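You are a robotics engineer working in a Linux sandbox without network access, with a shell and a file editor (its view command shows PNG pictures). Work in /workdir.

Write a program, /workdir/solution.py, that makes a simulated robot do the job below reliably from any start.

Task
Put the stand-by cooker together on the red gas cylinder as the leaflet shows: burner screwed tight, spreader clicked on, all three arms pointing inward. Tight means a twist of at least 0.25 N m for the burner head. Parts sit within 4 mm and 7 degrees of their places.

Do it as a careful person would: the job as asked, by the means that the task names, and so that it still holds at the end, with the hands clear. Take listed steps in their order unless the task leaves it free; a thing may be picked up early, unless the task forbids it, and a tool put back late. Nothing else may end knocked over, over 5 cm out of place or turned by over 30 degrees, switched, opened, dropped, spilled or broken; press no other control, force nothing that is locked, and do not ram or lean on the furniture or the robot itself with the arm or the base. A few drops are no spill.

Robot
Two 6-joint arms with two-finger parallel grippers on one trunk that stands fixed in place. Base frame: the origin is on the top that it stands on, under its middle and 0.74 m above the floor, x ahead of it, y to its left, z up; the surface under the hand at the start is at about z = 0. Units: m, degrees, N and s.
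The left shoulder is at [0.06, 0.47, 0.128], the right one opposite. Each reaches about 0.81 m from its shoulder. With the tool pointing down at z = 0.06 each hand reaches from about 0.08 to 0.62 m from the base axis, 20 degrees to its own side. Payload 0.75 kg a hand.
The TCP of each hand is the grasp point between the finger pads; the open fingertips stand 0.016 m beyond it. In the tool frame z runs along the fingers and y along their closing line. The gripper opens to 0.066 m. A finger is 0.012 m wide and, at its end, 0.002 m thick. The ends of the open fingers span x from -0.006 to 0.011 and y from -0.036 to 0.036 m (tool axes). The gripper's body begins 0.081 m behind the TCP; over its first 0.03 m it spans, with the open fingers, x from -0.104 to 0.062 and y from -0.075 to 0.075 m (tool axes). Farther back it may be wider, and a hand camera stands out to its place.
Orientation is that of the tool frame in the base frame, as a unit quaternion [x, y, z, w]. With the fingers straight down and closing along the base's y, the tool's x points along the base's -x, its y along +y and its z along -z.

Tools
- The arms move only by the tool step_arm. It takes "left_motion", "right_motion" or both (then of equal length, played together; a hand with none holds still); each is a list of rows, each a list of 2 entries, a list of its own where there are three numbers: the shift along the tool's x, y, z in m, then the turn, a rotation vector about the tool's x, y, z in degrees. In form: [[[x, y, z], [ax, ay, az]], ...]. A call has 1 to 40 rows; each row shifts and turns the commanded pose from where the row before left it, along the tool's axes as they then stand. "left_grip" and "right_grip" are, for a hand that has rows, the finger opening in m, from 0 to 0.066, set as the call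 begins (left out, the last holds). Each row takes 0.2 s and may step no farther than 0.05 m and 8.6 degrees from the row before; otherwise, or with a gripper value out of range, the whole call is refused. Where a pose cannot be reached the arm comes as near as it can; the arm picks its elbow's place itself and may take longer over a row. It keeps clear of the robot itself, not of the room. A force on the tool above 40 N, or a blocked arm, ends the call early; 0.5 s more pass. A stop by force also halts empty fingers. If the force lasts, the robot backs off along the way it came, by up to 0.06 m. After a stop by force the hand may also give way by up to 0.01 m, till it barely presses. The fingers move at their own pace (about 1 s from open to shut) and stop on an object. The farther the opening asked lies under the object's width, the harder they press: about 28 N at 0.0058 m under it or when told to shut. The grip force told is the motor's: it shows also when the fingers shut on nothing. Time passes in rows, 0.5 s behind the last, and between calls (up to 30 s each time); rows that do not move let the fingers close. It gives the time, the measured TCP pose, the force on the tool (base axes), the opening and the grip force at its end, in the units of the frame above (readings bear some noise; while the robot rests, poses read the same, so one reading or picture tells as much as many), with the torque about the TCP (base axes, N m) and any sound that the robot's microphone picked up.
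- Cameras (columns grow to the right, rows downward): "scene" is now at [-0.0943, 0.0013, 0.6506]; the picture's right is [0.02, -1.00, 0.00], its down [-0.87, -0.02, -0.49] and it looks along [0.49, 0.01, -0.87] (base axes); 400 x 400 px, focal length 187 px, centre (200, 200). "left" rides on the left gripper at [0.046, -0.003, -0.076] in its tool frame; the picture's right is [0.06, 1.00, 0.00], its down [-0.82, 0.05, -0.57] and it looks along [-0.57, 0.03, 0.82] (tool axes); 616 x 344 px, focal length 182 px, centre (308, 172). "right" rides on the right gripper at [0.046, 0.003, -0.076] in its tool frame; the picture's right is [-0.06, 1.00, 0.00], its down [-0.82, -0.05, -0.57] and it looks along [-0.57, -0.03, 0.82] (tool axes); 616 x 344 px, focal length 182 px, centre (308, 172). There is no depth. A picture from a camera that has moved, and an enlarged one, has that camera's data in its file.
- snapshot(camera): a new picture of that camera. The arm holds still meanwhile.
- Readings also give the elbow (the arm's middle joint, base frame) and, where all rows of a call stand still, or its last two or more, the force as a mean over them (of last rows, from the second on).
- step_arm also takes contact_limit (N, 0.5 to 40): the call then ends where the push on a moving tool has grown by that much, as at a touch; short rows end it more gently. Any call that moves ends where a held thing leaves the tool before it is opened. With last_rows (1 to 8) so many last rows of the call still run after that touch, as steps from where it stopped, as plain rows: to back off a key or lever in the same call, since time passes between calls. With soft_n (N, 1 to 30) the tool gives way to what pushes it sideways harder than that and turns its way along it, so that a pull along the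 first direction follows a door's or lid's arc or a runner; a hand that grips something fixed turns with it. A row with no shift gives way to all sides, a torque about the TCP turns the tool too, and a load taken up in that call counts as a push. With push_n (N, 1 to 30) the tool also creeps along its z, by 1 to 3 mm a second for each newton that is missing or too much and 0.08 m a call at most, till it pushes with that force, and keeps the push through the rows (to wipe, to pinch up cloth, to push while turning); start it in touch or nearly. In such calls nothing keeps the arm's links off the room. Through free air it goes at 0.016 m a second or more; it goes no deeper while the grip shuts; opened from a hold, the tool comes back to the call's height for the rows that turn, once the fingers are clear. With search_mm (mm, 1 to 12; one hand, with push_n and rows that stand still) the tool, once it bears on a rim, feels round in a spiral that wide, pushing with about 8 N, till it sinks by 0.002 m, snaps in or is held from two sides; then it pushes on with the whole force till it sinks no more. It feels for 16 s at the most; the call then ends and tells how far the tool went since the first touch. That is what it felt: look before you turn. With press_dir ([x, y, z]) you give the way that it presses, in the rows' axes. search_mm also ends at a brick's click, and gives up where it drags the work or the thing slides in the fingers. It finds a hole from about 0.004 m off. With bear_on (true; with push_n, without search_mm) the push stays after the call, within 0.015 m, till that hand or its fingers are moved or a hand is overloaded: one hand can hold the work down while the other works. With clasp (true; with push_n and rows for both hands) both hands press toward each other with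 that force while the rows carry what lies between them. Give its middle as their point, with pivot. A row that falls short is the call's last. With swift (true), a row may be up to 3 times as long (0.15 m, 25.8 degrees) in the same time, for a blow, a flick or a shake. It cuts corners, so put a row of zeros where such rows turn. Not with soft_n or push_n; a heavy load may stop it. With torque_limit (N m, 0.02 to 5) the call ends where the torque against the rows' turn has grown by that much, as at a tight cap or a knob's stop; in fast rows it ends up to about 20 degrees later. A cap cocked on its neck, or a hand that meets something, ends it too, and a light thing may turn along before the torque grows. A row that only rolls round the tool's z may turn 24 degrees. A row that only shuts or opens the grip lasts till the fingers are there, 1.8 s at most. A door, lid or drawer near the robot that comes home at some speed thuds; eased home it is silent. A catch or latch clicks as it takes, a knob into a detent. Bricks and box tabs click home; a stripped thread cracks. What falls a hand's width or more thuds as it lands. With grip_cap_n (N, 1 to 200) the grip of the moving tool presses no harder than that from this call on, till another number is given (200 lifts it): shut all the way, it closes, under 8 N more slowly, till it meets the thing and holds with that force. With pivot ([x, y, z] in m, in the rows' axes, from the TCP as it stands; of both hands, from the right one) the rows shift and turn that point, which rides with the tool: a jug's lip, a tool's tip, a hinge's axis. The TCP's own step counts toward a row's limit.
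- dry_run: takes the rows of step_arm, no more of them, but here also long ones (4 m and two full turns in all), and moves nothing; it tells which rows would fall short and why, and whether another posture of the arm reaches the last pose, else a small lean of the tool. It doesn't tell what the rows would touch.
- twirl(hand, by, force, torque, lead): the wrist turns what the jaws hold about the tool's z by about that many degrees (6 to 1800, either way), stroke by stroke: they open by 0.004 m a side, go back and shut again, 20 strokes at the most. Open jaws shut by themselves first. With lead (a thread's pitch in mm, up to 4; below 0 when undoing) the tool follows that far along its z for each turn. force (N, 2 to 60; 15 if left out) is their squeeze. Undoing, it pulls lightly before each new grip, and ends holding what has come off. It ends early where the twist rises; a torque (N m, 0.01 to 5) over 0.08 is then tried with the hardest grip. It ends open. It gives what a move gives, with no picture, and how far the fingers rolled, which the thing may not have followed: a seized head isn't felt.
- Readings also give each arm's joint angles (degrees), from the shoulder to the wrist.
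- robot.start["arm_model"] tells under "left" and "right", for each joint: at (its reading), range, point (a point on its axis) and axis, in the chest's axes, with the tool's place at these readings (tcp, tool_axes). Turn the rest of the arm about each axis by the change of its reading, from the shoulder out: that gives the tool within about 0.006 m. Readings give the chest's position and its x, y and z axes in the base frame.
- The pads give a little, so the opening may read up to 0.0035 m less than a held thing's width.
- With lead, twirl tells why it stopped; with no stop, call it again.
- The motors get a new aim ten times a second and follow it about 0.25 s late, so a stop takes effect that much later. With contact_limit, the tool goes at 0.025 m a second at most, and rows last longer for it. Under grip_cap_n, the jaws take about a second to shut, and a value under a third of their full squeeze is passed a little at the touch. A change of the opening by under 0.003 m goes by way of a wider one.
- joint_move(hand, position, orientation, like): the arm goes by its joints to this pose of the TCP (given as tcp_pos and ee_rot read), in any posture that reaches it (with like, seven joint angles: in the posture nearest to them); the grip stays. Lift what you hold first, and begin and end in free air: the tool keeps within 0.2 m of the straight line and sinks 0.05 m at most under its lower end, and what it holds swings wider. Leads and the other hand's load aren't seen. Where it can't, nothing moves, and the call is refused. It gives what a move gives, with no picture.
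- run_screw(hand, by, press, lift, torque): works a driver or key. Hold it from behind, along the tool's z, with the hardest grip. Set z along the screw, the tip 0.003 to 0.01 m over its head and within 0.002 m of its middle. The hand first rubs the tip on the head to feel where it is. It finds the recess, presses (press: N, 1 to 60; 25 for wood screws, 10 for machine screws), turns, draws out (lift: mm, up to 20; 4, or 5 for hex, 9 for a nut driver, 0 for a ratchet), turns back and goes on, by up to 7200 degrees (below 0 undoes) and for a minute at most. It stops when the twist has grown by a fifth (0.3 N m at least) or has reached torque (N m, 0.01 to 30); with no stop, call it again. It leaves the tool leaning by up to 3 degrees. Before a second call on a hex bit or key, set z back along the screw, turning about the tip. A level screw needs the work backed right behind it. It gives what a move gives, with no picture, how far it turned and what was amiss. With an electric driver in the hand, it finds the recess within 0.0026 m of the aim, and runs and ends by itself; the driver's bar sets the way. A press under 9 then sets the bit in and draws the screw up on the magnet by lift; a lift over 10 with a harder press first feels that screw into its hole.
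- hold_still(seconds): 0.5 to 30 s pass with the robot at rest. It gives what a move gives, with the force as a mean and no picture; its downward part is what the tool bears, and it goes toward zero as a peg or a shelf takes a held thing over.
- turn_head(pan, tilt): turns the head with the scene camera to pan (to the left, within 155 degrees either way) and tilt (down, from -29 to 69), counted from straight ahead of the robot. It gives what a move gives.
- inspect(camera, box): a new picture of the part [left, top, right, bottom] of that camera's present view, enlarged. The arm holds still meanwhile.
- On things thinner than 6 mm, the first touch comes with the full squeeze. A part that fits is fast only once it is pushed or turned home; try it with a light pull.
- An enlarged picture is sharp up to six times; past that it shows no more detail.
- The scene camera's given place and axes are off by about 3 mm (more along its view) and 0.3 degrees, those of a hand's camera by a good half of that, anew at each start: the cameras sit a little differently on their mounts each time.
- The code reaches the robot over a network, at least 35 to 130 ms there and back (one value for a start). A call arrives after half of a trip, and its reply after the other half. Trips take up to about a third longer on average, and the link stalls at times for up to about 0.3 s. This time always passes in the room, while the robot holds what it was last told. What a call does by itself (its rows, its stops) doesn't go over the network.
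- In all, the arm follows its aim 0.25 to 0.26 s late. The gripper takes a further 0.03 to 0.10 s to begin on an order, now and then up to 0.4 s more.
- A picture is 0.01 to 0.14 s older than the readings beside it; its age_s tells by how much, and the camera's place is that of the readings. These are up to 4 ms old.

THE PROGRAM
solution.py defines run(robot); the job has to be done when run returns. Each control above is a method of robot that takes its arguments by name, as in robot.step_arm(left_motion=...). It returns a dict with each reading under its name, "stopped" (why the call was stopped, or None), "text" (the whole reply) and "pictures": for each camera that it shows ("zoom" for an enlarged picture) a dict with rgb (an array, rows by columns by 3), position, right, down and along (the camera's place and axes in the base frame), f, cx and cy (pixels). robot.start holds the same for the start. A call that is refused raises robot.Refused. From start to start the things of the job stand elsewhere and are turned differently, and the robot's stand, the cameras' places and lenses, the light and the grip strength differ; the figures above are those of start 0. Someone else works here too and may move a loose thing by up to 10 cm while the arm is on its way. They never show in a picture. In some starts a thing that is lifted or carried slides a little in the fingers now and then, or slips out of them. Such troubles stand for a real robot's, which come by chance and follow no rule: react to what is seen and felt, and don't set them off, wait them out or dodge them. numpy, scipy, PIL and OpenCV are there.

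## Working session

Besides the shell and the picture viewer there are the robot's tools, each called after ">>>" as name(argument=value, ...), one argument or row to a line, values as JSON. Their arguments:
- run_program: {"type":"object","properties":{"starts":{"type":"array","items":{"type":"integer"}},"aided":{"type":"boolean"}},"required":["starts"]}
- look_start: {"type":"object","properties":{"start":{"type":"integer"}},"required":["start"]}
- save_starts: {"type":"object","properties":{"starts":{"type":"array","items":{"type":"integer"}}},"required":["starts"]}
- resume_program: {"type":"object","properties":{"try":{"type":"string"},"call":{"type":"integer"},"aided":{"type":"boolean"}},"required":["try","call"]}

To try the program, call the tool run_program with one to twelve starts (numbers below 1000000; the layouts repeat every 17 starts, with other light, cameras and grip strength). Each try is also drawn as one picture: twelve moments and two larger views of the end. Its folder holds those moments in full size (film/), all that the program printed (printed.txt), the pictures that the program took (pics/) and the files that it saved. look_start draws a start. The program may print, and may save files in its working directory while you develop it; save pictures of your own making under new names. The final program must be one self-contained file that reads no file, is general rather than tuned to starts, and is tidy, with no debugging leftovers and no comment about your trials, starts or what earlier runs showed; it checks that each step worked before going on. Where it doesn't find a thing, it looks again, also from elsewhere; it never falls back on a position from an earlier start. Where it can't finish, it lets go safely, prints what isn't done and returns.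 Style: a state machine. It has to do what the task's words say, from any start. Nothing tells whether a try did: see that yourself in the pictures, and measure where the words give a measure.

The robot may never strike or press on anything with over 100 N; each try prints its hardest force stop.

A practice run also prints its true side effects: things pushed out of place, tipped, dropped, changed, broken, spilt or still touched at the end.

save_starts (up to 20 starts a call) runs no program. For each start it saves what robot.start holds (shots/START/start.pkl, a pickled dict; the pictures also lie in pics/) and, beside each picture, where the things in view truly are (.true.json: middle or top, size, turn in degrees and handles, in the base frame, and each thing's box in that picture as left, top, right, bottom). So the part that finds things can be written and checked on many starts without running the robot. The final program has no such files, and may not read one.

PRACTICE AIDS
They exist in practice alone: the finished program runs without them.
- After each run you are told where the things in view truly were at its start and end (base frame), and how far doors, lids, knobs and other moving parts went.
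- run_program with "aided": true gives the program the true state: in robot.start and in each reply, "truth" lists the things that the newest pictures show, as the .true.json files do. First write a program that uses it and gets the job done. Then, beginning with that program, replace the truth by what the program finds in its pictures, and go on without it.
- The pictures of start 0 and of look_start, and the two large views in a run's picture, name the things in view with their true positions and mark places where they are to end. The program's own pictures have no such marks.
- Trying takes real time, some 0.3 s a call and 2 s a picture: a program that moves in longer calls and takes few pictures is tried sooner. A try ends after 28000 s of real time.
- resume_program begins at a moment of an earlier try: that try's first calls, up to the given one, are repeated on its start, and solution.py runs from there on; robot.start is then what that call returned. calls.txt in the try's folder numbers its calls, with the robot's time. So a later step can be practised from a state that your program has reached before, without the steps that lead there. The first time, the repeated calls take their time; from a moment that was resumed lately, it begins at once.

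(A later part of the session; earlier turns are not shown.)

View /tmp/g.png

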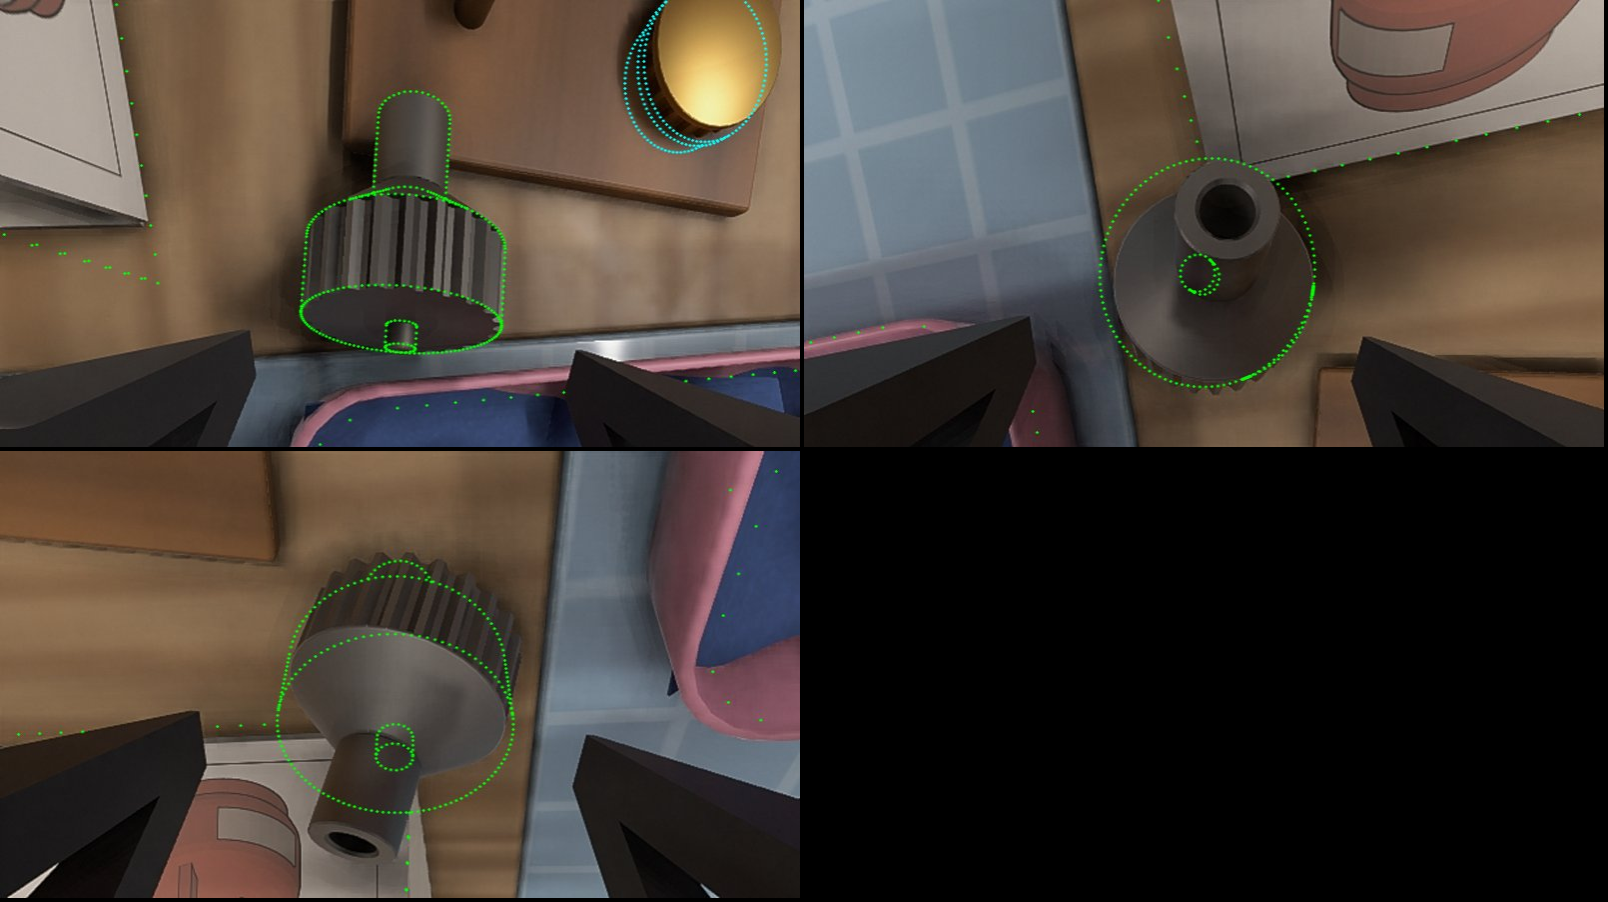

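```bash
cd /workdir/dev; wc -l p*.py; cat p10_geom.py p20_shape.py p30_parts.py
```

```text
    97 p10_geom.py
   174 p20_shape.py
    85 p30_parts.py
   317 p40_fit.py
    60 p50_kin.py
   264 p60_hand.py
    81 p70_plan.py
   379 p80_scene.py
   171 p90_moves.py
   449 p95_job.py
    13 pm.py
  2090 total
"""Puts the stand-by gas cooker together: wind shield, burner head, flame spreader, three arms.

The program is a state machine (see Job).  Parts and hands are located by fitting the outlines of
their shapes to the edges in the pictures of the three cameras.  Lengths are in metres.
"""
import heapq
import itertools
import re
from collections import Counter, namedtuple

import cv2
import numpy as np
from scipy.optimize import least_squares
from scipy.spatial import ConvexHull
from scipy.spatial.transform import Rotation

MM = 0.001
DEG = np.pi / 180
UP = np.array([0.0, 0.0, 1.0])


# ---------------------------------------------------------------------------- poses

def pose(p=(0, 0, 0), rotvec=(0, 0, 0)):
    T = np.eye(4)
    T[:3, :3] = cv2.Rodrigues(np.array(rotvec, float))[0]
    T[:3, 3] = p
    return T


def shift(x=0.0, y=0.0, z=0.0):
    return pose((x, y, z))


def turn(axis, degrees):
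    return pose(rotvec=np.eye(3)['xyz'.index(axis)] * degrees * DEG)


def inv(T):
    U = np.eye(4)
    U[:3, :3] = T[:3, :3].T
    U[:3, 3] = -T[:3, :3].T @ T[:3, 3]
    return U


def apply(T, points):
    return np.asarray(points) @ T[:3, :3].T + T[:3, 3]


def rotvec(T):
    return Rotation.from_matrix(T[:3, :3]).as_rotvec()


def unit(v):
    return v / (np.linalg.norm(v, axis=-1, keepdims=True) + 1e-12)


def dot(a, b):
    return (a * b).sum(-1)


def angle(a, b):
    return np.arccos(np.clip(dot(unit(a), unit(b)), -1, 1)) / DEG


def heading(v):
    return np.arctan2(v[1], v[0]) / DEG


def wrap(degrees, period=360):
    return (degrees + period / 2) % period - period / 2


def aligning(a, b):
    """The least rotation that takes direction a to direction b."""
    axis = np.cross(a, b)
    if np.linalg.norm(axis) < 1e-9:
        axis = np.cross(a, [0.6, 0.8, 0.1])
    return pose(rotvec=unit(axis) * angle(a, b) * DEG)


def about(point, T):
    """The rotation T, made about a point."""
    return pose(point) @ T @ pose(-np.asarray(point))


def gap(A, B):
    """Distance and angle (degrees) between two poses."""
    return np.linalg.norm(A[:3, 3] - B[:3, 3]), np.linalg.norm(rotvec(inv(A) @ B)) / DEG


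def between(A, B, share):
    T = A @ pose(rotvec=rotvec(inv(A) @ B) * share)
    T[:3, 3] = A[:3, 3] + share * (B[:3, 3] - A[:3, 3])
    return T


# ---------------------------------------------------------------------------- shapes

# The way in which the colour changes on stepping from the background onto a part.
ANY, RED, DARK, BRASS, GREY = (0, 0, 0), (0.8, -0.5, -0.3), (-0.6, -0.6, -0.6), (0.3, 0.4, -0.85), (-0.85, -0.1, 0.5)
# Hues, as the ranges of log(red / green) and log(green / blue).
GREY_HUE, BRASS_HUE = ((-0.2, 0.25), (-0.15, 0.19)), ((0.0, 0.5), (0.45, 2.0))


class Shape:
    """A solid, kept as triangles (what it hides), sharp edges and turned faces (its outline) and blocks."""

    def __init__(self, hue=None):
        self.hue = hue
        self.triangles = np.zeros((0, 3, 3))
        self.edges = np.zeros((0, 17))  # point, tangent, two face normals, tone, convex, weight
        self.turned = []
        self.blocks = []

    def block(self, z0, z1, a=0.0, b=0.0, r=0.0, T=np.eye(4), wall=np.inf):
        """Adds room (mm) to keep out of: a box of half sides a and b, grown by r round its z; solid, or just a wall."""
        self.blocks.append((T @ shift(z=(z0 + z1) / 2 * MM), np.array([a, b, (z1 - z0) / 2]) * MM, r * MM, wall * MM))
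        return self

    @property
    def corners(self):
        return self.triangles.reshape(-1, 3)

    @property
    def middle(self):
        return (self.corners.min(0) + self.corners.max(0)) / 2

    @property
    def skin(self):
        """Points spread over the solid's edges."""
        return self.edges[np.unique(np.round(self.edges[:, :3] / 0.012), axis=0, return_index=True)[1], :3]

    def add(self, other, T):
        """Adds another shape at a pose."""
        self.triangles = np.vstack([self.triangles, apply(T, other.triangles)])
        e = other.edges
        self._add_edges(T, e[:, :3], e[:, 3:6], e[:, 6:9], e[:, 9:12], e[:, 12:15], e[:, 15:16], e[:, 16:])
        self.turned += [(T @ place, *rest) for place, *rest in other.turned]
        self.blocks += [(T @ place, *rest) for place, *rest in other.blocks]
        return self

    def _add_edges(self, T, points, tangents, n1, n2, tone, convex, weight):
        R, rows = T[:3, :3].T, np.ones((len(points), 1))
        self.edges = np.vstack([self.edges, np.hstack([
            apply(T, points), rows * tangents @ R, rows * n1 @ R, rows * n2 @ R,
            rows * tone, rows * convex, rows * weight])])

    def _add_line(self, T, a, b, n1, n2, tone, convex, weight, step):
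        count = max(1, round(np.linalg.norm(b - a) / (step * MM)))
        s = (np.arange(count)[:, None] + 1) / (count + 1)
        self._add_edges(T, a + s * (b - a), unit(b - a), n1, n2, tone, convex, weight)

    def _add_quads(self, T, a, b, c, d):
        quads = apply(T, np.stack([a, b, c, d], -2).reshape(-1, 4, 3))
        self.triangles = np.vstack([self.triangles, quads[:, [0, 1, 2]], quads[:, [0, 2, 3]]])

    def lathe(self, profile, tone, T=np.eye(4), step=1.5, weight=1.0, sides=24):
        """Adds a turned solid.  The profile (radius, height in mm) has the solid on its left."""
        profile = np.array(profile, float) * MM
        along = unit(np.diff(profile, axis=0))
        normals = along[:, ::-1] * [1, -1]

        def swept(rz, phi):
            return np.stack([rz[0] * np.cos(phi), rz[0] * np.sin(phi), rz[1] + 0 * phi], -1)

        rings = np.array([swept(p, np.linspace(0, 2 * np.pi, sides + 1)) for p in profile])
        self._add_quads(T, rings[:-1, :-1], rings[:-1, 1:], rings[1:, 1:], rings[1:, :-1])
        first, last = normals.copy(), normals.copy()
        for i in range(1, len(profile) - 1):
            if angle(normals[i - 1], normals[i]) < 25:
                last[i - 1] = first[i] = unit(normals[i - 1] + normals[i])
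                continue
            phi = np.linspace(0, 2 * np.pi, max(20, int(2 * np.pi * profile[i, 0] / (step * MM))), endpoint=False)
            self._add_edges(T, swept(profile[i], phi), swept((1, 0), phi + np.pi / 2), swept(normals[i - 1], phi),
                            swept(normals[i], phi), tone, along[i] @ normals[i - 1] < 0, weight)
        samples = []
        for i in range(len(along)):
            count = max(1, round(np.linalg.norm(profile[i + 1] - profile[i]) / (0.05 * step * MM)))
            s = (np.arange(count)[:, None] + 0.5) / count
            samples.append(np.hstack([profile[i] * (1 - s) + profile[i + 1] * s, first[i] * (1 - s) + last[i] * s]))
        self.turned.append((T, np.vstack(samples), tone, weight, step * MM))
        return self

    def prism(self, polygon, z0, z1, tone, T=np.eye(4), step=1.5, weight=1.0, caps=(0, 1), lid=None):
        """Adds a polygon (mm; solid on its left, seen whole from its first corner) drawn out along z.

        caps tells which ends have edges; a lid (a second polygon) makes the far end a ring."""
        low, high = (np.c_[polygon, np.full(len(polygon), z)] * MM for z in (z0, z1))
        low2, high2 = np.roll(low, -1, 0), np.roll(high, -1, 0)
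        self._add_quads(T, low, low2, high2, high)
        if lid is None:
            for ring, ring2 in ((low, low2), (high, high2)):
                self._add_quads(T, ring, ring2, 0 * ring + ring[0], 0 * ring + ring[0])
        elif len(lid):
            inner = np.c_[lid, np.full(len(lid), z1)] * MM
            self._add_quads(T, high, high2, np.roll(inner, -1, 0), inner)
        along = unit(low2 - low)
        normals = np.cross(along, UP)

        for i in range(len(polygon)):
            if angle(normals[i - 1], normals[i]) > 25:
                self._add_line(T, low[i], high[i], normals[i - 1], normals[i], tone, along[i] @ normals[i - 1] < 0, weight, step)
            if 0 in caps:
                self._add_line(T, low[i], low2[i], normals[i], -UP, tone, True, weight, step)
            if 1 in caps:
                self._add_line(T, high[i], high2[i], normals[i], UP, tone, True, weight, step)
        return self

    def hull(self, corners, tone, step=1.5, weight=1.0):
        """Adds the convex solid round some corners (mm)."""
        hull = ConvexHull(np.array(corners, float) * MM)
        self.triangles = np.vstack([self.triangles, hull.points[hull.simplices]])
        for i, neighbours in enumerate(hull.neighbors):
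            for k, j in enumerate(neighbours):
                n1, n2 = hull.equations[[i, j], :3]
                if i < j and angle(n1, n2) > 25 and weight:
                    a, b = hull.points[np.delete(hull.simplices[i], k)]
                    self._add_line(np.eye(4), a, b, n1, n2, tone, True, weight, step)
        return self

    def outline(self, eye):
        """The edges that face an eye: points, normals of their sight planes, tones and weights."""
        points, tangents, n1, n2, tones = (self.edges[:, k:k + 3] for k in range(0, 15, 3))
        convex, sight = self.edges[:, 15] > 0, unit(eye - points)
        front1, front2 = dot(n1, sight) > 0, dot(n2, sight) > 0
        planes = unit(np.cross(tangents, sight))
        planes *= np.where(dot(planes, n1 + n2) < 0, -1, 1)[:, None]
        rim = front1 != front2
        rows = [np.hstack([points, planes, tones * rim[:, None], self.edges[:, 16:] * np.where(rim, 1, 0.6)[:, None]])
                [np.where(convex, front1 | front2, front1 & front2)]]
        for T, samples, tone, weight, step in self.turned:
            x, y, z = apply(inv(T), eye)
            r, h, nr, nz = samples.T
            cos = (nr * r + nz * (h - z)) / (np.maximum(nr, 1e-9) * np.hypot(x, y) + 1e-12)
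            r, h, nr, nz, cos = np.vstack([samples.T, cos])[:, (np.abs(cos) < 1) & (nr > 0.01)]
            half = np.arccos(cos)
            strides = np.sqrt(np.diff(r) ** 2 + np.diff(h) ** 2 + (np.diff(half) * r[1:]) ** 2)
            spaced = np.nonzero(np.diff(np.round(np.cumsum(np.minimum(strides / step, 1)))))[0]
            r, h, nr, nz, half = (values[spaced] for values in (r, h, nr, nz, half))
            for side in (-1, 1):
                phi = np.arctan2(y, x) + side * half
                c, s, ones = np.cos(phi), np.sin(phi), np.ones((len(phi), 1))
                rows.append(np.hstack([apply(T, np.c_[r * c, r * s, h]), unit(np.c_[nr * c, nr * s, nz]) @ T[:3, :3].T,
                                       ones * tone, ones * weight]))
        rows = np.vstack(rows)
        return rows[rows[:, 9] > 0]


def rectangle(a, b):
    return [(-a, -b), (a, -b), (a, b), (-a, b)]


def hidden(points, triangles, margin=2 * MM):
    """Which points lie behind a triangle; both are in the frame of a camera."""
    triangles = triangles[triangles[:, :, 2].min(1) > 0.005]
    flat = (triangles[:, :, :2] / triangles[:, :, 2:]).astype(np.float32)
    spots = (points[:, :2] / points[:, 2:]).astype(np.float32)
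    low, high = flat.min(1), flat.max(1)
    i, j = np.nonzero((spots[:, :1] >= low[:, 0]) & (spots[:, :1] <= high[:, 0])
                      & (spots[:, 1:] >= low[:, 1]) & (spots[:, 1:] <= high[:, 1]))
    arms = flat[j] - spots[i, None]
    areas = arms[:, [1, 2, 0], 0] * arms[:, [2, 0, 1], 1] - arms[:, [1, 2, 0], 1] * arms[:, [2, 0, 1], 0]
    total = areas.sum(1, keepdims=True)
    shares = areas / np.where(np.abs(total) < 1e-12, np.nan, total)
    covers = (shares > -1e-4).all(1) & (dot(shares, 1 / triangles[j, :, 2]) * (points[i, 2] - margin) > 1)
    result = np.zeros(len(points), bool)
    result[i[covers]] = True
    return result


def make_cylinder():
    body = [(56, 14.4), (68, 17.8), (77.5, 22.1), (85.8, 25.9), (89.6, 33.1), (91, 42), (90.7, 85), (88.9, 96.4),
            (84.4, 104.5), (77.5, 111.4), (68.2, 117.5), (55.9, 121.6), (41.4, 124.9), (24, 126.8), (0, 127.5)]
    s = Shape().lathe(body, RED, step=2.5, weight=0.5, sides=32)
    s.lathe([(12, 126), (12, 158), (0, 158)], ANY, sides=12).lathe([(4.6, 158), (4.3, 178), (0, 178)], ANY, sides=8)
    return s.block(0, 102, r=90).block(0, 115, r=78).block(0, 126, r=56).block(0, 154, r=58).block(0, 178, r=12)


def make_socket():
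    s = Shape().prism(rectangle(8.2, 7), 116, 158, RED, caps=(1,), lid=rectangle(5.5, 4.5)).block(100, 158, 8, 7)
    return s.prism(rectangle(5.5, 4.5)[::-1], 157, 158, ANY, caps=(1,), lid=(), weight=1.5)


def make_shield():
    profile = [(6, 0), (28.5, 0), (56, 19), (56, 33), (54, 33), (54, 20), (28, 2), (6, 2), (6, 0)]
    return Shape(GREY_HUE).lathe(profile, GREY, step=2.5, sides=32).block(0, 12, r=42).block(10, 33, r=56, wall=4)


def make_head():
    profile = [(0, 0), (9.7, 0), (9.7, 25), (26, 37), (26, 57), (4, 57), (4, 63), (0, 63)]
    return Shape(GREY_HUE).lathe(profile, GREY).block(0, 63, r=4).block(0, 30, r=12).block(30, 57, r=24)


def make_spreader():
    s = Shape(BRASS_HUE).lathe([(0, 0), (20.4, 0), (20.4, 8.7)], BRASS, weight=0.5).block(0, 12, r=22)
    return s.lathe([(0, 8.7), (21.9, 8.7), (21.9, 11.6), (0, 11.6)], BRASS)


def make_arm():
    """A pot support arm: its foot at the origin, its bar along x."""
    profile = [(5, 94.5), (12.5, 101.3), (42, 106), (42, 115), (-1.7, 115), (-5, 111.7), (-5, 0), (5, 0)]
    s = Shape(GREY_HUE).prism(profile, -4, 4, DARK, turn('x', 90))
    return s.block(0, 115, 5, 4).block(103, 115, 23.5, 4, T=shift(18.5 * MM))


def make_holder():
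    T = shift(14 * MM)
    s = Shape().prism(rectangle(45.7, 85.7), 0, 12, ANY, T, step=4, weight=0.5).block(0, 12, 45, 85, T=T)
    for y in (-55, 0, 55):
        T = shift(y=y * MM)
        s.prism(rectangle(11, 10), 12, 51, ANY, T, step=2.5, weight=0.5, caps=(1,), lid=rectangle(5.5, 4.5))
        s.block(0, 51, 11, 10, T=T)
    return s


def make_leaflet():
    """The leaflet's printed face, leaning back from its foot; other leaflets may stand to its right."""
    T = turn('y', 20)
    return Shape().prism(rectangle(0.5, 210), 0, 282, ANY, T, step=8).block(0, 290, 100, 470, T=T @ shift(0.1, -0.25))


def make_tray():
    ways = [(np.cos(a), np.sin(a)) for a in (np.arange(16) + 0.5) * np.pi / 8]
    corners = [(np.sign(c) * 80 + r * c, np.sign(s) * 175 + r * s, z) for c, s in ways for r, z in ((15, 0), (25, 40))]
    return Shape().hull(corners, RED, step=8).block(0, 38, 80, 175, 21)


def make_stand():
    """The robot's own fixed parts: the head's pole and the arms' bases."""
    s = Shape().block(0, 700, r=30).block(0, 70, r=50)
    for y in (-0.47, 0.47):
        s.block(0, 150, r=60, T=shift(0.06, y)).block(0, 20, r=95, T=shift(0.06, y))
    return s


def make_fingers(width):
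    s = Shape()
    tip = [(-2.2, 0.3, 1.3, 16.5), (7.9, 0.3, 1.3, 16.5), (19.4, 2.8, 21.4, -37), (-18.4, 3.9, 21.4, -37)]
    root = [(20, 4, 26, -36), (-19, 4, 23, -37), (27, 5, 29, -42), (27, 5, 29, -52), (-26, 5, 29, -52), (20, 6, 27, -72), (-20, 6, 27, -72)]
    for side, (corners, weight) in itertools.product((-1, 1), ((tip, 1), (root, 0))):
        s.hull([(x, side * (y + width / 2 / MM), z) for x, *ys, z in corners for y in ys], DARK, 1.0, weight)
    s.edges = s.edges[s.edges[:, 2] > -30 * MM]
    return s


def hand_balls(width):
    """Balls (x, y, z, radius) in the tool's frame that take in the fingers, the gripper and its cameras."""
    levels = [(16, -3, 8, 2), (3, -7, 11, 6), (-10, -10, 14, 11), (-23, -14, 17, 16), (-37, -19, 20, 23), (-50, -26, 27, 29), (-68, -20, 20, 27)]
    fingers = [(x, side * (width / 2 / MM + y), z, 0) for z, x0, x1, thick in levels
               for x in (x0, (x0 + x1) / 2, x1) for y in (thick / 6, thick) for side in (-1, 1)]
    rail = [(0, y, -92, 21) for y in range(-60, 61, 20)]
    cameras = [(50, 0, -84, 14), (30, 0, -88, 10), (-80, -12, -120, 25), (-80, 12, -120, 25), (-45, 0, -130, 22)]
    return np.array(fingers + rail + cameras + [(0, 0, z, 36) for z in (-120, -145, -170, -200)]) * MM
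```

```bash
cd /workdir/dev; cat p40_fit.py p50_kin.py
```

```text
# ---------------------------------------------------------------------------- fitting shapes to pictures

class Body:
    """Something with an uncertain pose T in the frame of its parent; doubt is in mm and degrees."""

    def __init__(self, shape, T, doubt=None, parent=None):
        self.shape, self.parent = shape, parent
        self.expect(T, doubt)

    def expect(self, T, doubt=None):
        self.T, self.prior = T.copy(), T.copy()
        self.doubt = None
        if doubt is not None:
            shifts, turns = (np.maximum(np.ones(3) * d, 1e-3) for d in doubt)
            self.doubt = np.r_[shifts * MM, turns * DEG]
        return self

    def place(self, T, parent=...):
        """Puts the body at a pose in the base frame, if told so with a new parent."""
        if parent is not ...:
            self.parent = parent
        self.expect(T if self.parent is None else inv(self.parent.world) @ T)

    @property
    def world(self):
        return self.T if self.parent is None else self.parent.world @ self.T

    @property
    def chain(self):
        return [self] + ([] if self.parent is None else self.parent.chain)

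    @property
    def surprise(self):
        """The pose's departure from the expected one, in standard deviations."""
        D = inv(self.prior) @ self.T
        return np.r_[D[:3, 3], rotvec(D)] / self.doubt


def camera_pose(picture):
    T = pose(picture['position'])
    T[:3, :3] = Rotation.from_matrix(np.stack([picture[k] for k in ('right', 'down', 'along')], 1)).as_matrix()
    return T


def sample(image, pixels):
    """The image's values at pixel positions of any shape."""
    flat = (pixels.reshape(-1, 2) - 0.5).astype(np.float32)
    padded = np.vstack([flat, np.zeros((-len(flat) % 256, 2), np.float32)]).reshape(-1, 256, 2)
    values = cv2.remap(image, padded, None, cv2.INTER_LINEAR, borderMode=cv2.BORDER_CONSTANT)
    return values.reshape(len(padded) * 256, -1)[:len(flat)].reshape(pixels.shape[:-1] + (-1,))


class View:
    """A picture, and the body that carried its camera."""

    def __init__(self, picture, carrier, mount):
        self.rgb, self.f = picture['rgb'], picture['f']
        self.centre = np.array([picture['cx'], picture['cy']])
        self.size = np.array(self.rgb.shape[1::-1])
        self.carrier, self.mount = carrier, mount
        self._slopes = {}

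    @property
    def camera(self):
        return self.carrier.world @ self.mount

    def reduced(self, scale):
        rgb = cv2.resize(self.rgb, None, fx=scale, fy=scale, interpolation=cv2.INTER_AREA)
        cx, cy = self.centre * scale
        return View(dict(rgb=rgb, f=self.f * scale, cx=cx, cy=cy), self.carrier, self.mount)

    def pixels(self, local):
        return self.centre + self.f * local[..., :2] / np.maximum(local[..., 2:], 1e-3)

    def project(self, points):
        return self.pixels(apply(inv(self.camera), points))

    def holds(self, pixels, border=3):
        return ((pixels > border) & (pixels < self.size - border)).all(-1)

    def on_plane(self, pixels, height):
        """Where the sight lines through pixels meet a level plane."""
        C = self.camera
        rays = np.concatenate([(pixels - self.centre) / self.f, np.ones_like(pixels[..., :1])], -1) @ C[:3, :3].T
        return C[:3, 3] + rays * (height - C[2, 3]) / np.minimum(rays[..., 2:], -1e-3)

    def contrast(self, pixels, normals, tones, blur=1.0):
        """How clear an edge with these normals is at these pixels: (0 to 1, steepness)."""
        if blur not in self._slopes:
            smooth = cv2.GaussianBlur(self.rgb.astype(np.float32), (0, 0), blur)
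            self._slopes[blur] = (cv2.Sobel(smooth, -1, 1, 0, scale=blur / 8), cv2.Sobel(smooth, -1, 0, 1, scale=blur / 8),
                                  cv2.GaussianBlur(smooth.mean(2), (0, 0), 2 * blur))
        gx, gy, light = (sample(image, pixels) for image in self._slopes[blur])
        nx, ny = normals[..., :1].astype(np.float32), normals[..., 1:].astype(np.float32)
        across = gx * nx + gy * ny
        steep = np.sqrt(dot(across, across))
        along = gx * ny - gy * nx
        clear = np.maximum(steep - 1.5 * np.sqrt(dot(along, along)) - 0.4, 0) / (light[..., 0] + 30)
        agrees = np.clip(1 - 2 * dot(across, tones.astype(np.float32)) / (steep + 1e-6), 0.3, 1)
        return agrees * clear / (clear + 0.03), steep

    def outline(self, body, others=(), border=-40):
        """The rows of a body's outline that this camera sees, with other bodies in the way."""
        to_camera = inv(self.camera)
        rows = body.shape.outline(apply(inv(body.world), self.camera[:3, 3]))
        local = apply(to_camera @ body.world, rows[:, :3])
        seen = (local[:, 2] > 0.01) & self.holds(self.pixels(local), border)
        for other in {body, *others}:
            if other.shape is not None and seen.any():
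                seen[seen] = ~hidden(local[seen], apply(to_camera @ other.world, other.shape.triangles))
        return rows[seen]

    def bared(self, body, others):
        """The share of a body's outline that other bodies don't hide."""
        return len(self.outline(body, others)) / max(len(self.outline(body)), 1)

    def marks(self, T, rows):
        """Pixels, pixel normals and depths of outline rows when their body is at T."""
        T = inv(self.camera) @ T
        local = apply(T, rows[:, :3])
        return self.pixels(local), unit((rows[:, 3:6] @ T[:3, :3].T)[:, :2]), local[:, 2]

    def edges_near(self, pixels, normals, tones, reach):
        """Up to four edges across each mark: their offsets along its normal and their clearness."""
        stride = max(1.0, reach / 12)
        offsets = np.arange(-np.ceil(reach / stride) - 1, np.ceil(reach / stride) + 2) * stride
        clear, steep = self.contrast(pixels[:, None] + offsets[:, None] * normals[:, None], normals[:, None],
                                     tones[:, None], 1.0 if stride < 1.6 else 2.0)
        before, here, after = steep[:, :-2], steep[:, 1:-1], steep[:, 2:]
        clear = clear[:, 1:-1] * (here > before) * (here >= after) * self.holds(pixels)[:, None]
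        peaks = offsets[1:-1] + stride * np.clip((after - before) / (2 * (2 * here - before - after) + 1e-6), -1, 1)
        best = np.argsort(-clear * np.exp(-(peaks / reach) ** 2), axis=1)[:, :4]
        return np.take_along_axis(peaks, best, 1), np.take_along_axis(clear, best, 1)

    def match(self, body, others=(), enough=50):
        """The share of a body's visible outline that lies on edges; too few marks count for less."""
        rows = self.outline(body, others)
        pixels, normals, depth = self.marks(body.world, rows)
        weights = rows[:, 9] * self.holds(pixels)
        if weights.sum() < 5:
            return 0.0
        width = np.hypot(0.9, 0.5 * MM * self.f / depth)[:, None]
        offsets, clear = self.edges_near(pixels, normals, rows[:, 6:9], max(3.0, 2 * width.max()))
        return (np.minimum(2 * clear, 1) * np.exp(-0.5 * (offsets / width) ** 2)).max(1) @ weights / max(weights.sum(), enough)

    def tint(self, hue):
        """How well each pixel has a hue."""
        red, green, blue = np.moveaxis(np.log(cv2.GaussianBlur(self.rgb, (0, 0), 1).astype(np.float32) + 8), 2, 0)
        return np.prod([np.clip(0.5 + np.minimum(value - low, high - value) / 0.12, 0, 1)
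                        for value, (low, high) in zip((red - green, green - blue), hue)], axis=0)

    def cover(self, body, nearer_than=np.inf):
        """The pixels that a body covers."""
        mask, local = np.zeros(self.rgb.shape[:2], np.uint8), apply(inv(self.camera) @ body.world, body.shape.triangles)
        depths = local[:, :, 2]
        for triangle in self.pixels(local[(depths.min(1) > 0.005) & (depths.max(1) < nearer_than)]).astype(np.int32):
            cv2.fillConvexPoly(mask, triangle, 1)
        return mask

    def likeness(self, body, others=()):
        """The match of a body's outline, weighed by how its hue stands out from what is round it."""
        match = self.match(body, others)
        if not body.shape.hue or not match:
            return match
        depth = apply(inv(self.camera) @ body.world, body.shape.middle)[2]
        inside = self.cover(body)
        away = cv2.distanceTransform(1 - inside, cv2.DIST_L2, 3) * depth / self.f
        outside = (away > 2 * MM) & (away < 10 * MM)
        for other in others:
            inside = inside & (1 - self.cover(other, depth))
            outside = outside & (1 - self.cover(other))
        tint = self.tint(body.shape.hue)
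        within, without = ((tint * mask).sum() / (mask.sum() + 20) for mask in (inside, outside))
        return match * (0.5 + 0.7 * min(within / 0.75, 1) - 0.4 * without)


def fit(sightings, others=(), spreads=(4, 2, 1, 0.5), trust=1.0):
    """Moves the uncertain bodies and camera carriers till outlines lie on edges.

    sightings are (view, body) pairs; spreads tell, round by round, how far off (mm) an edge may be."""
    free = list(dict.fromkeys(b for view, body in sightings for b in body.chain + view.carrier.chain if b.doubt is not None))
    others = [*others, *(body for _, body in sightings)]
    for spread in spreads:
        found = []
        for view, body in sightings:
            rows = view.outline(body, others)
            if len(rows) < 5:
                continue
            pixels, normals, depth = view.marks(body.world, rows)
            scale = MM * view.f / depth
            width = np.hypot(0.8, spread * scale)
            offsets, clear = view.edges_near(pixels, normals, rows[:, 6:9], max(3.0, 2.5 * np.median(width)))
            found.append((view, body, rows, normals, dot(pixels, normals)[:, None] + offsets, clear, width, np.hypot(1.0, 0.3 * scale)))
        for _ in range(4):
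            doubts = np.concatenate([b.doubt for b in free])
            H, g = np.diag(doubts ** -2.0), -np.concatenate([b.surprise for b in free]) / doubts
            for view, body, rows, normals, targets, clear, width, noise in found:
                C, points = view.camera, apply(body.world, rows[:, :3])
                local = apply(inv(C), points)
                misses = targets - dot(view.pixels(local), normals)[:, None]
                votes = clear * np.exp(-0.5 * (misses / width[:, None]) ** 2)
                votes /= votes.sum(1, keepdims=True) + 0.2
                slope = np.c_[normals, -dot(normals, local[:, :2]) / local[:, 2]] * view.f / local[:, 2:] @ C[:3, :3].T
                J = np.zeros((len(rows), len(g)))
                for k, b in enumerate(free):
                    sign = (b in body.chain) - (b in view.carrier.chain)
                    if sign:
                        W = b.world
                        J[:, 6 * k:6 * k + 6] = sign * np.c_[slope @ W[:3, :3], np.cross(points - W[:3, 3], slope) @ W[:3, :3]]
                weights = trust * rows[:, 9] / (noise * np.maximum(noise, width))
                H += J.T @ (J * (weights * votes.sum(1))[:, None])
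                g += J.T @ (weights * dot(votes, misses))
            step = np.linalg.solve(H, g).reshape(-1, 6)
            for b, d in zip(free, step):
                b.T = b.T @ pose(d[:3], d[3:])


# ---------------------------------------------------------------------------- searching in pictures

class Sieve:
    """A reduced picture's edges, sorted by their direction, for trying an outline at very many poses."""

    WAYS = 16

    def __init__(self, view, pixels_apart):
        self.view, self.maps = view.reduced(min(1.0, 2.0 / pixels_apart)), {}

    def _map(self, tone):
        if tone not in self.maps:
            pixels = np.moveaxis(np.indices(self.view.size), 0, -1) + 0.5
            ways = np.arange(self.WAYS) * 2 * np.pi / self.WAYS
            clear = np.array([self.view.contrast(pixels, np.array([np.cos(a), np.sin(a)]), np.array(tone))[0] for a in ways])
            clutter = cv2.GaussianBlur(clear.mean(0), (0, 0), 4)
            self.maps[tone] = np.pad(clear - clutter, ((0, 0), (1, 1), (1, 1)))
        return self.maps[tone]

    def scores(self, T, rows, shifts, marks=80):
        """How well outline rows lie on edges when their body, at T, is shifted by each of some shifts."""
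        rows = rows[np.linspace(0, len(rows) - 1, min(marks, len(rows))).astype(int)]
        to_camera = inv(self.view.camera)
        normals = self.view.marks(T, rows)[1]
        ways = np.round(np.arctan2(normals[:, 1], normals[:, 0]) / (2 * np.pi) * self.WAYS).astype(int) % self.WAYS
        points, shifts = apply(to_camera @ T, rows[:, :3]), shifts @ to_camera[:3, :3].T
        scale = self.view.f / np.maximum(points[:, 2:] + shifts[:, 2], 0.01)
        u, v = (np.clip((points[:, k, None] + shifts[:, k]) * scale + self.view.centre[k] + 1, 0, self.view.size[k] + 1).astype(int)
                for k in (0, 1))
        return sum(row[9] * self._map(tuple(row[6:9]))[ways[i], u[i], v[i]] for i, row in enumerate(rows)) / rows[:, 9].sum()


def leaders(scores, places, apart, count):
    """Indices of the best scores whose places lie apart."""
    chosen, scores = [], np.array(scores)
    while len(chosen) < count and scores.max() > 0:
        chosen.append(scores.argmax())
        scores[np.linalg.norm(places - places[chosen[-1]], axis=1) < apart] = 0
    return chosen


def grid(*ranges):
    """All combinations of values within +-reach at a step, for (reach, step) pairs."""
    values = [np.arange(-round(reach / step), round(reach / step) + 1) * step for reach, step in ranges]
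    return np.stack(np.meshgrid(*values), -1).reshape(-1, len(ranges))


def sweep(view, shape, poses, shifts, step, doubt, others=(), count=6, level=False):
    """Tries a shape at some poses, each shifted by each of the shifts (a step apart).

    Gives the best few as (likeness, fitted body), the best first.  With level, the doubt's mm are along the base's axes."""
    local = apply(inv(view.camera) @ pose(apply(poses[0], shape.middle)), shifts)
    wide = np.ptp(shifts, axis=0).max() > 0.2
    if wide:
        seen = (local[:, 2] > 0.02) & view.holds(view.pixels(local), -10)
        shifts, local = shifts[seen], local[seen]
    if not len(shifts):
        return []
    depth = max(np.median(local[:, 2]), 0.06)
    sieve = Sieve(view, step * view.f / depth)
    scores = np.zeros((len(poses), len(shifts)))
    cells = np.unique(np.round(wide * (shifts - shifts.mean(0)) / (0.4 * depth)), axis=0, return_inverse=True)[1].ravel()
    for cell in range(cells.max() + 1):
        middle = shifts[cells == cell].mean(0)
        for k, T in enumerate(poses):
            rows = view.outline(Body(shape, pose(middle) @ T), () if wide else others, -400 if wide else -40)
            if len(rows) > 10:
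                scores[k, cells == cell] = sieve.scores(pose(middle) @ T, rows, shifts[cells == cell] - middle)
    if shape.hue and wide:
        tint = cv2.GaussianBlur(sieve.view.tint(shape.hue), (0, 0), 0.01 * sieve.view.f / depth)
        scores *= 0.4 + sample(tint, sieve.view.pixels(local))[:, 0]
    k, i = np.unravel_index(np.argsort(-scores, axis=None)[:4000], scores.shape)
    marks = np.array([apply(T, shape.middle + np.diag(shape.corners.max(0) - shape.middle)) for T in poses])[k] + shifts[i, None]
    results = []
    for j in leaders(scores[k, i], marks.reshape(len(k), -1), 5 * step, count):
        T = pose(shifts[i[j]]) @ poses[k[j]]
        body = Body(shape, T, (np.sqrt(np.square(doubt[0]) @ T[:3, :3] ** 2), doubt[1]) if level else doubt)
        fit([(view, body)], others, (0.7 * step / MM, 0.4 * step / MM, 0.2 * step / MM))
        results.append((view.likeness(body, others), body))
    return sorted(results, key=lambda result: -result[0])


def orient(view, body, others=(), reach=8.0):
    """Finds how a hand's camera is truly turned, to within reach degrees, from a body that it sees."""
    hand, C, rows = view.carrier, view.camera, view.outline(body, others)
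    if len(rows) < 20:
        return 0.0
    sight = C @ aligning(UP, apply(inv(C) @ body.world, rows[:, :3].mean(0)))
    swings = grid((reach, 0.8), (reach, 0.8), (0.6 * reach, 1.6))
    turned = [sight @ pose(rotvec=swing * DEG) @ inv(sight) for swing in swings]
    sieve = Sieve(view, 0.8 * DEG * view.f)
    scores = [sieve.scores(T @ body.world, rows, np.zeros((1, 3)))[0] for T in turned]
    start, doubt, body.doubt, results = hand.T, body.doubt, None, []
    for i in leaders(scores, swings * [1, 1, 0.5], 1.6, 4):
        hand.T = inv(turned[i]) @ start
        fit([(view, body)], others, (5, 3, 2, 1.5, 1, 0.5))
        results.append((view.match(body, others), hand.T))
    body.doubt = doubt
    score, hand.T = max(results, key=lambda result: result[0], default=(0.0, start))
    return score
# ---------------------------------------------------------------------------- arm kinematics

def turns(axis, degrees):
    """Rotation matrices about one axis for an array of angles."""
    c, s = np.cos(np.asarray(degrees) * DEG), np.sin(np.asarray(degrees) * DEG)
    k = 'xyz'.index(axis)
    i, j = (k + 1) % 3, (k + 2) % 3
    R = np.zeros(c.shape + (3, 3))
    R[..., k, k], R[..., i, i], R[..., j, j], R[..., j, i], R[..., i, j] = 1, c, c, s, -s
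    return R


def downward(yaw=0.0, lean=0.0):
    """Fingers down, the camera's back toward the heading yaw; a lean swings the fingertips that way."""
    return turn('z', yaw) @ turn('y', 180 - lean)


class Linkage:
    """One arm's six joints (degrees): waist, shoulder, elbow, forearm roll, wrist pitch, wrist roll."""

    def __init__(self, model, chest):
        points = np.array(model['point'])
        self.limits = np.array(model['range'])[[0, 1, 3, 4, 5, 6]]
        self.shoulder = points[1] + chest
        self.side = np.sign(model['axis'][0][2])
        upper = points[3] - points[1]
        self.upper, self.fore = np.linalg.norm(upper), np.linalg.norm(points[5] - points[3])
        self.tool = np.linalg.norm(model['tcp'] - points[5])
        self.crook = angle(upper, UP) * np.sign(model['at'][1] + 11) - model['at'][1]

    def links(self, q):
        """Elbow, wrist and tool pose for joint angles (or for rows of them)."""
        q = np.moveaxis(np.asarray(q, float), -1, 0)
        waist = turns('z', self.side * q[0])
        elbow = self.shoulder + (waist @ turns('y', q[1] + self.crook))[..., 2] * self.upper
        forearm = waist @ turns('y', q[1] + q[2] - 90)
        wrist = elbow + forearm[..., 0] * self.fore
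        T = np.zeros(q[0].shape + (4, 4))
        T[..., :3, :3] = forearm @ turns('x', self.side * q[3]) @ turns('y', q[4]) @ turns('x', self.side * q[5]) @ turns('y', 90)
        T[..., :3, 3], T[..., 3, 3] = wrist + T[..., :3, 2] * self.tool, 1
        return elbow, wrist, T

    def forward(self, q):
        return self.links(q)[2]

    def inverse(self, T):
        """Joint angles (elbow up, wrist bent down) for tool poses; out of reach, the elbow gets under its limit."""
        d = T[..., :3, 3] - T[..., :3, 2] * self.tool - self.shoulder
        out, far = np.hypot(d[..., 0], d[..., 1]), np.linalg.norm(d, axis=-1)
        cos = (far ** 2 - self.upper ** 2 - self.fore ** 2) / (2 * self.upper * self.fore)
        bend = np.arccos(np.clip(cos, -1, 1))
        waist = np.arctan2(d[..., 1], d[..., 0]) / DEG
        shoulder = (np.arctan2(out, d[..., 2]) - np.arctan2(self.fore * np.sin(bend), self.upper + self.fore * np.cos(bend))) / DEG - self.crook
        elbow = bend / DEG + self.crook
        W = np.swapaxes(turns('z', waist) @ turns('y', shoulder + elbow - 90), -1, -2) @ T[..., :3, :3] @ turns('y', -90)
        return np.stack([self.side * waist, shoulder, elbow - 1000 * np.maximum(cos - 1, 0),
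                         self.side * np.arctan2(W[..., 1, 0], -W[..., 2, 0]) / DEG, np.arccos(np.clip(W[..., 0, 0], -1, 1)) / DEG,
                         self.side * np.arctan2(W[..., 0, 1], W[..., 0, 2]) / DEG], -1)
```

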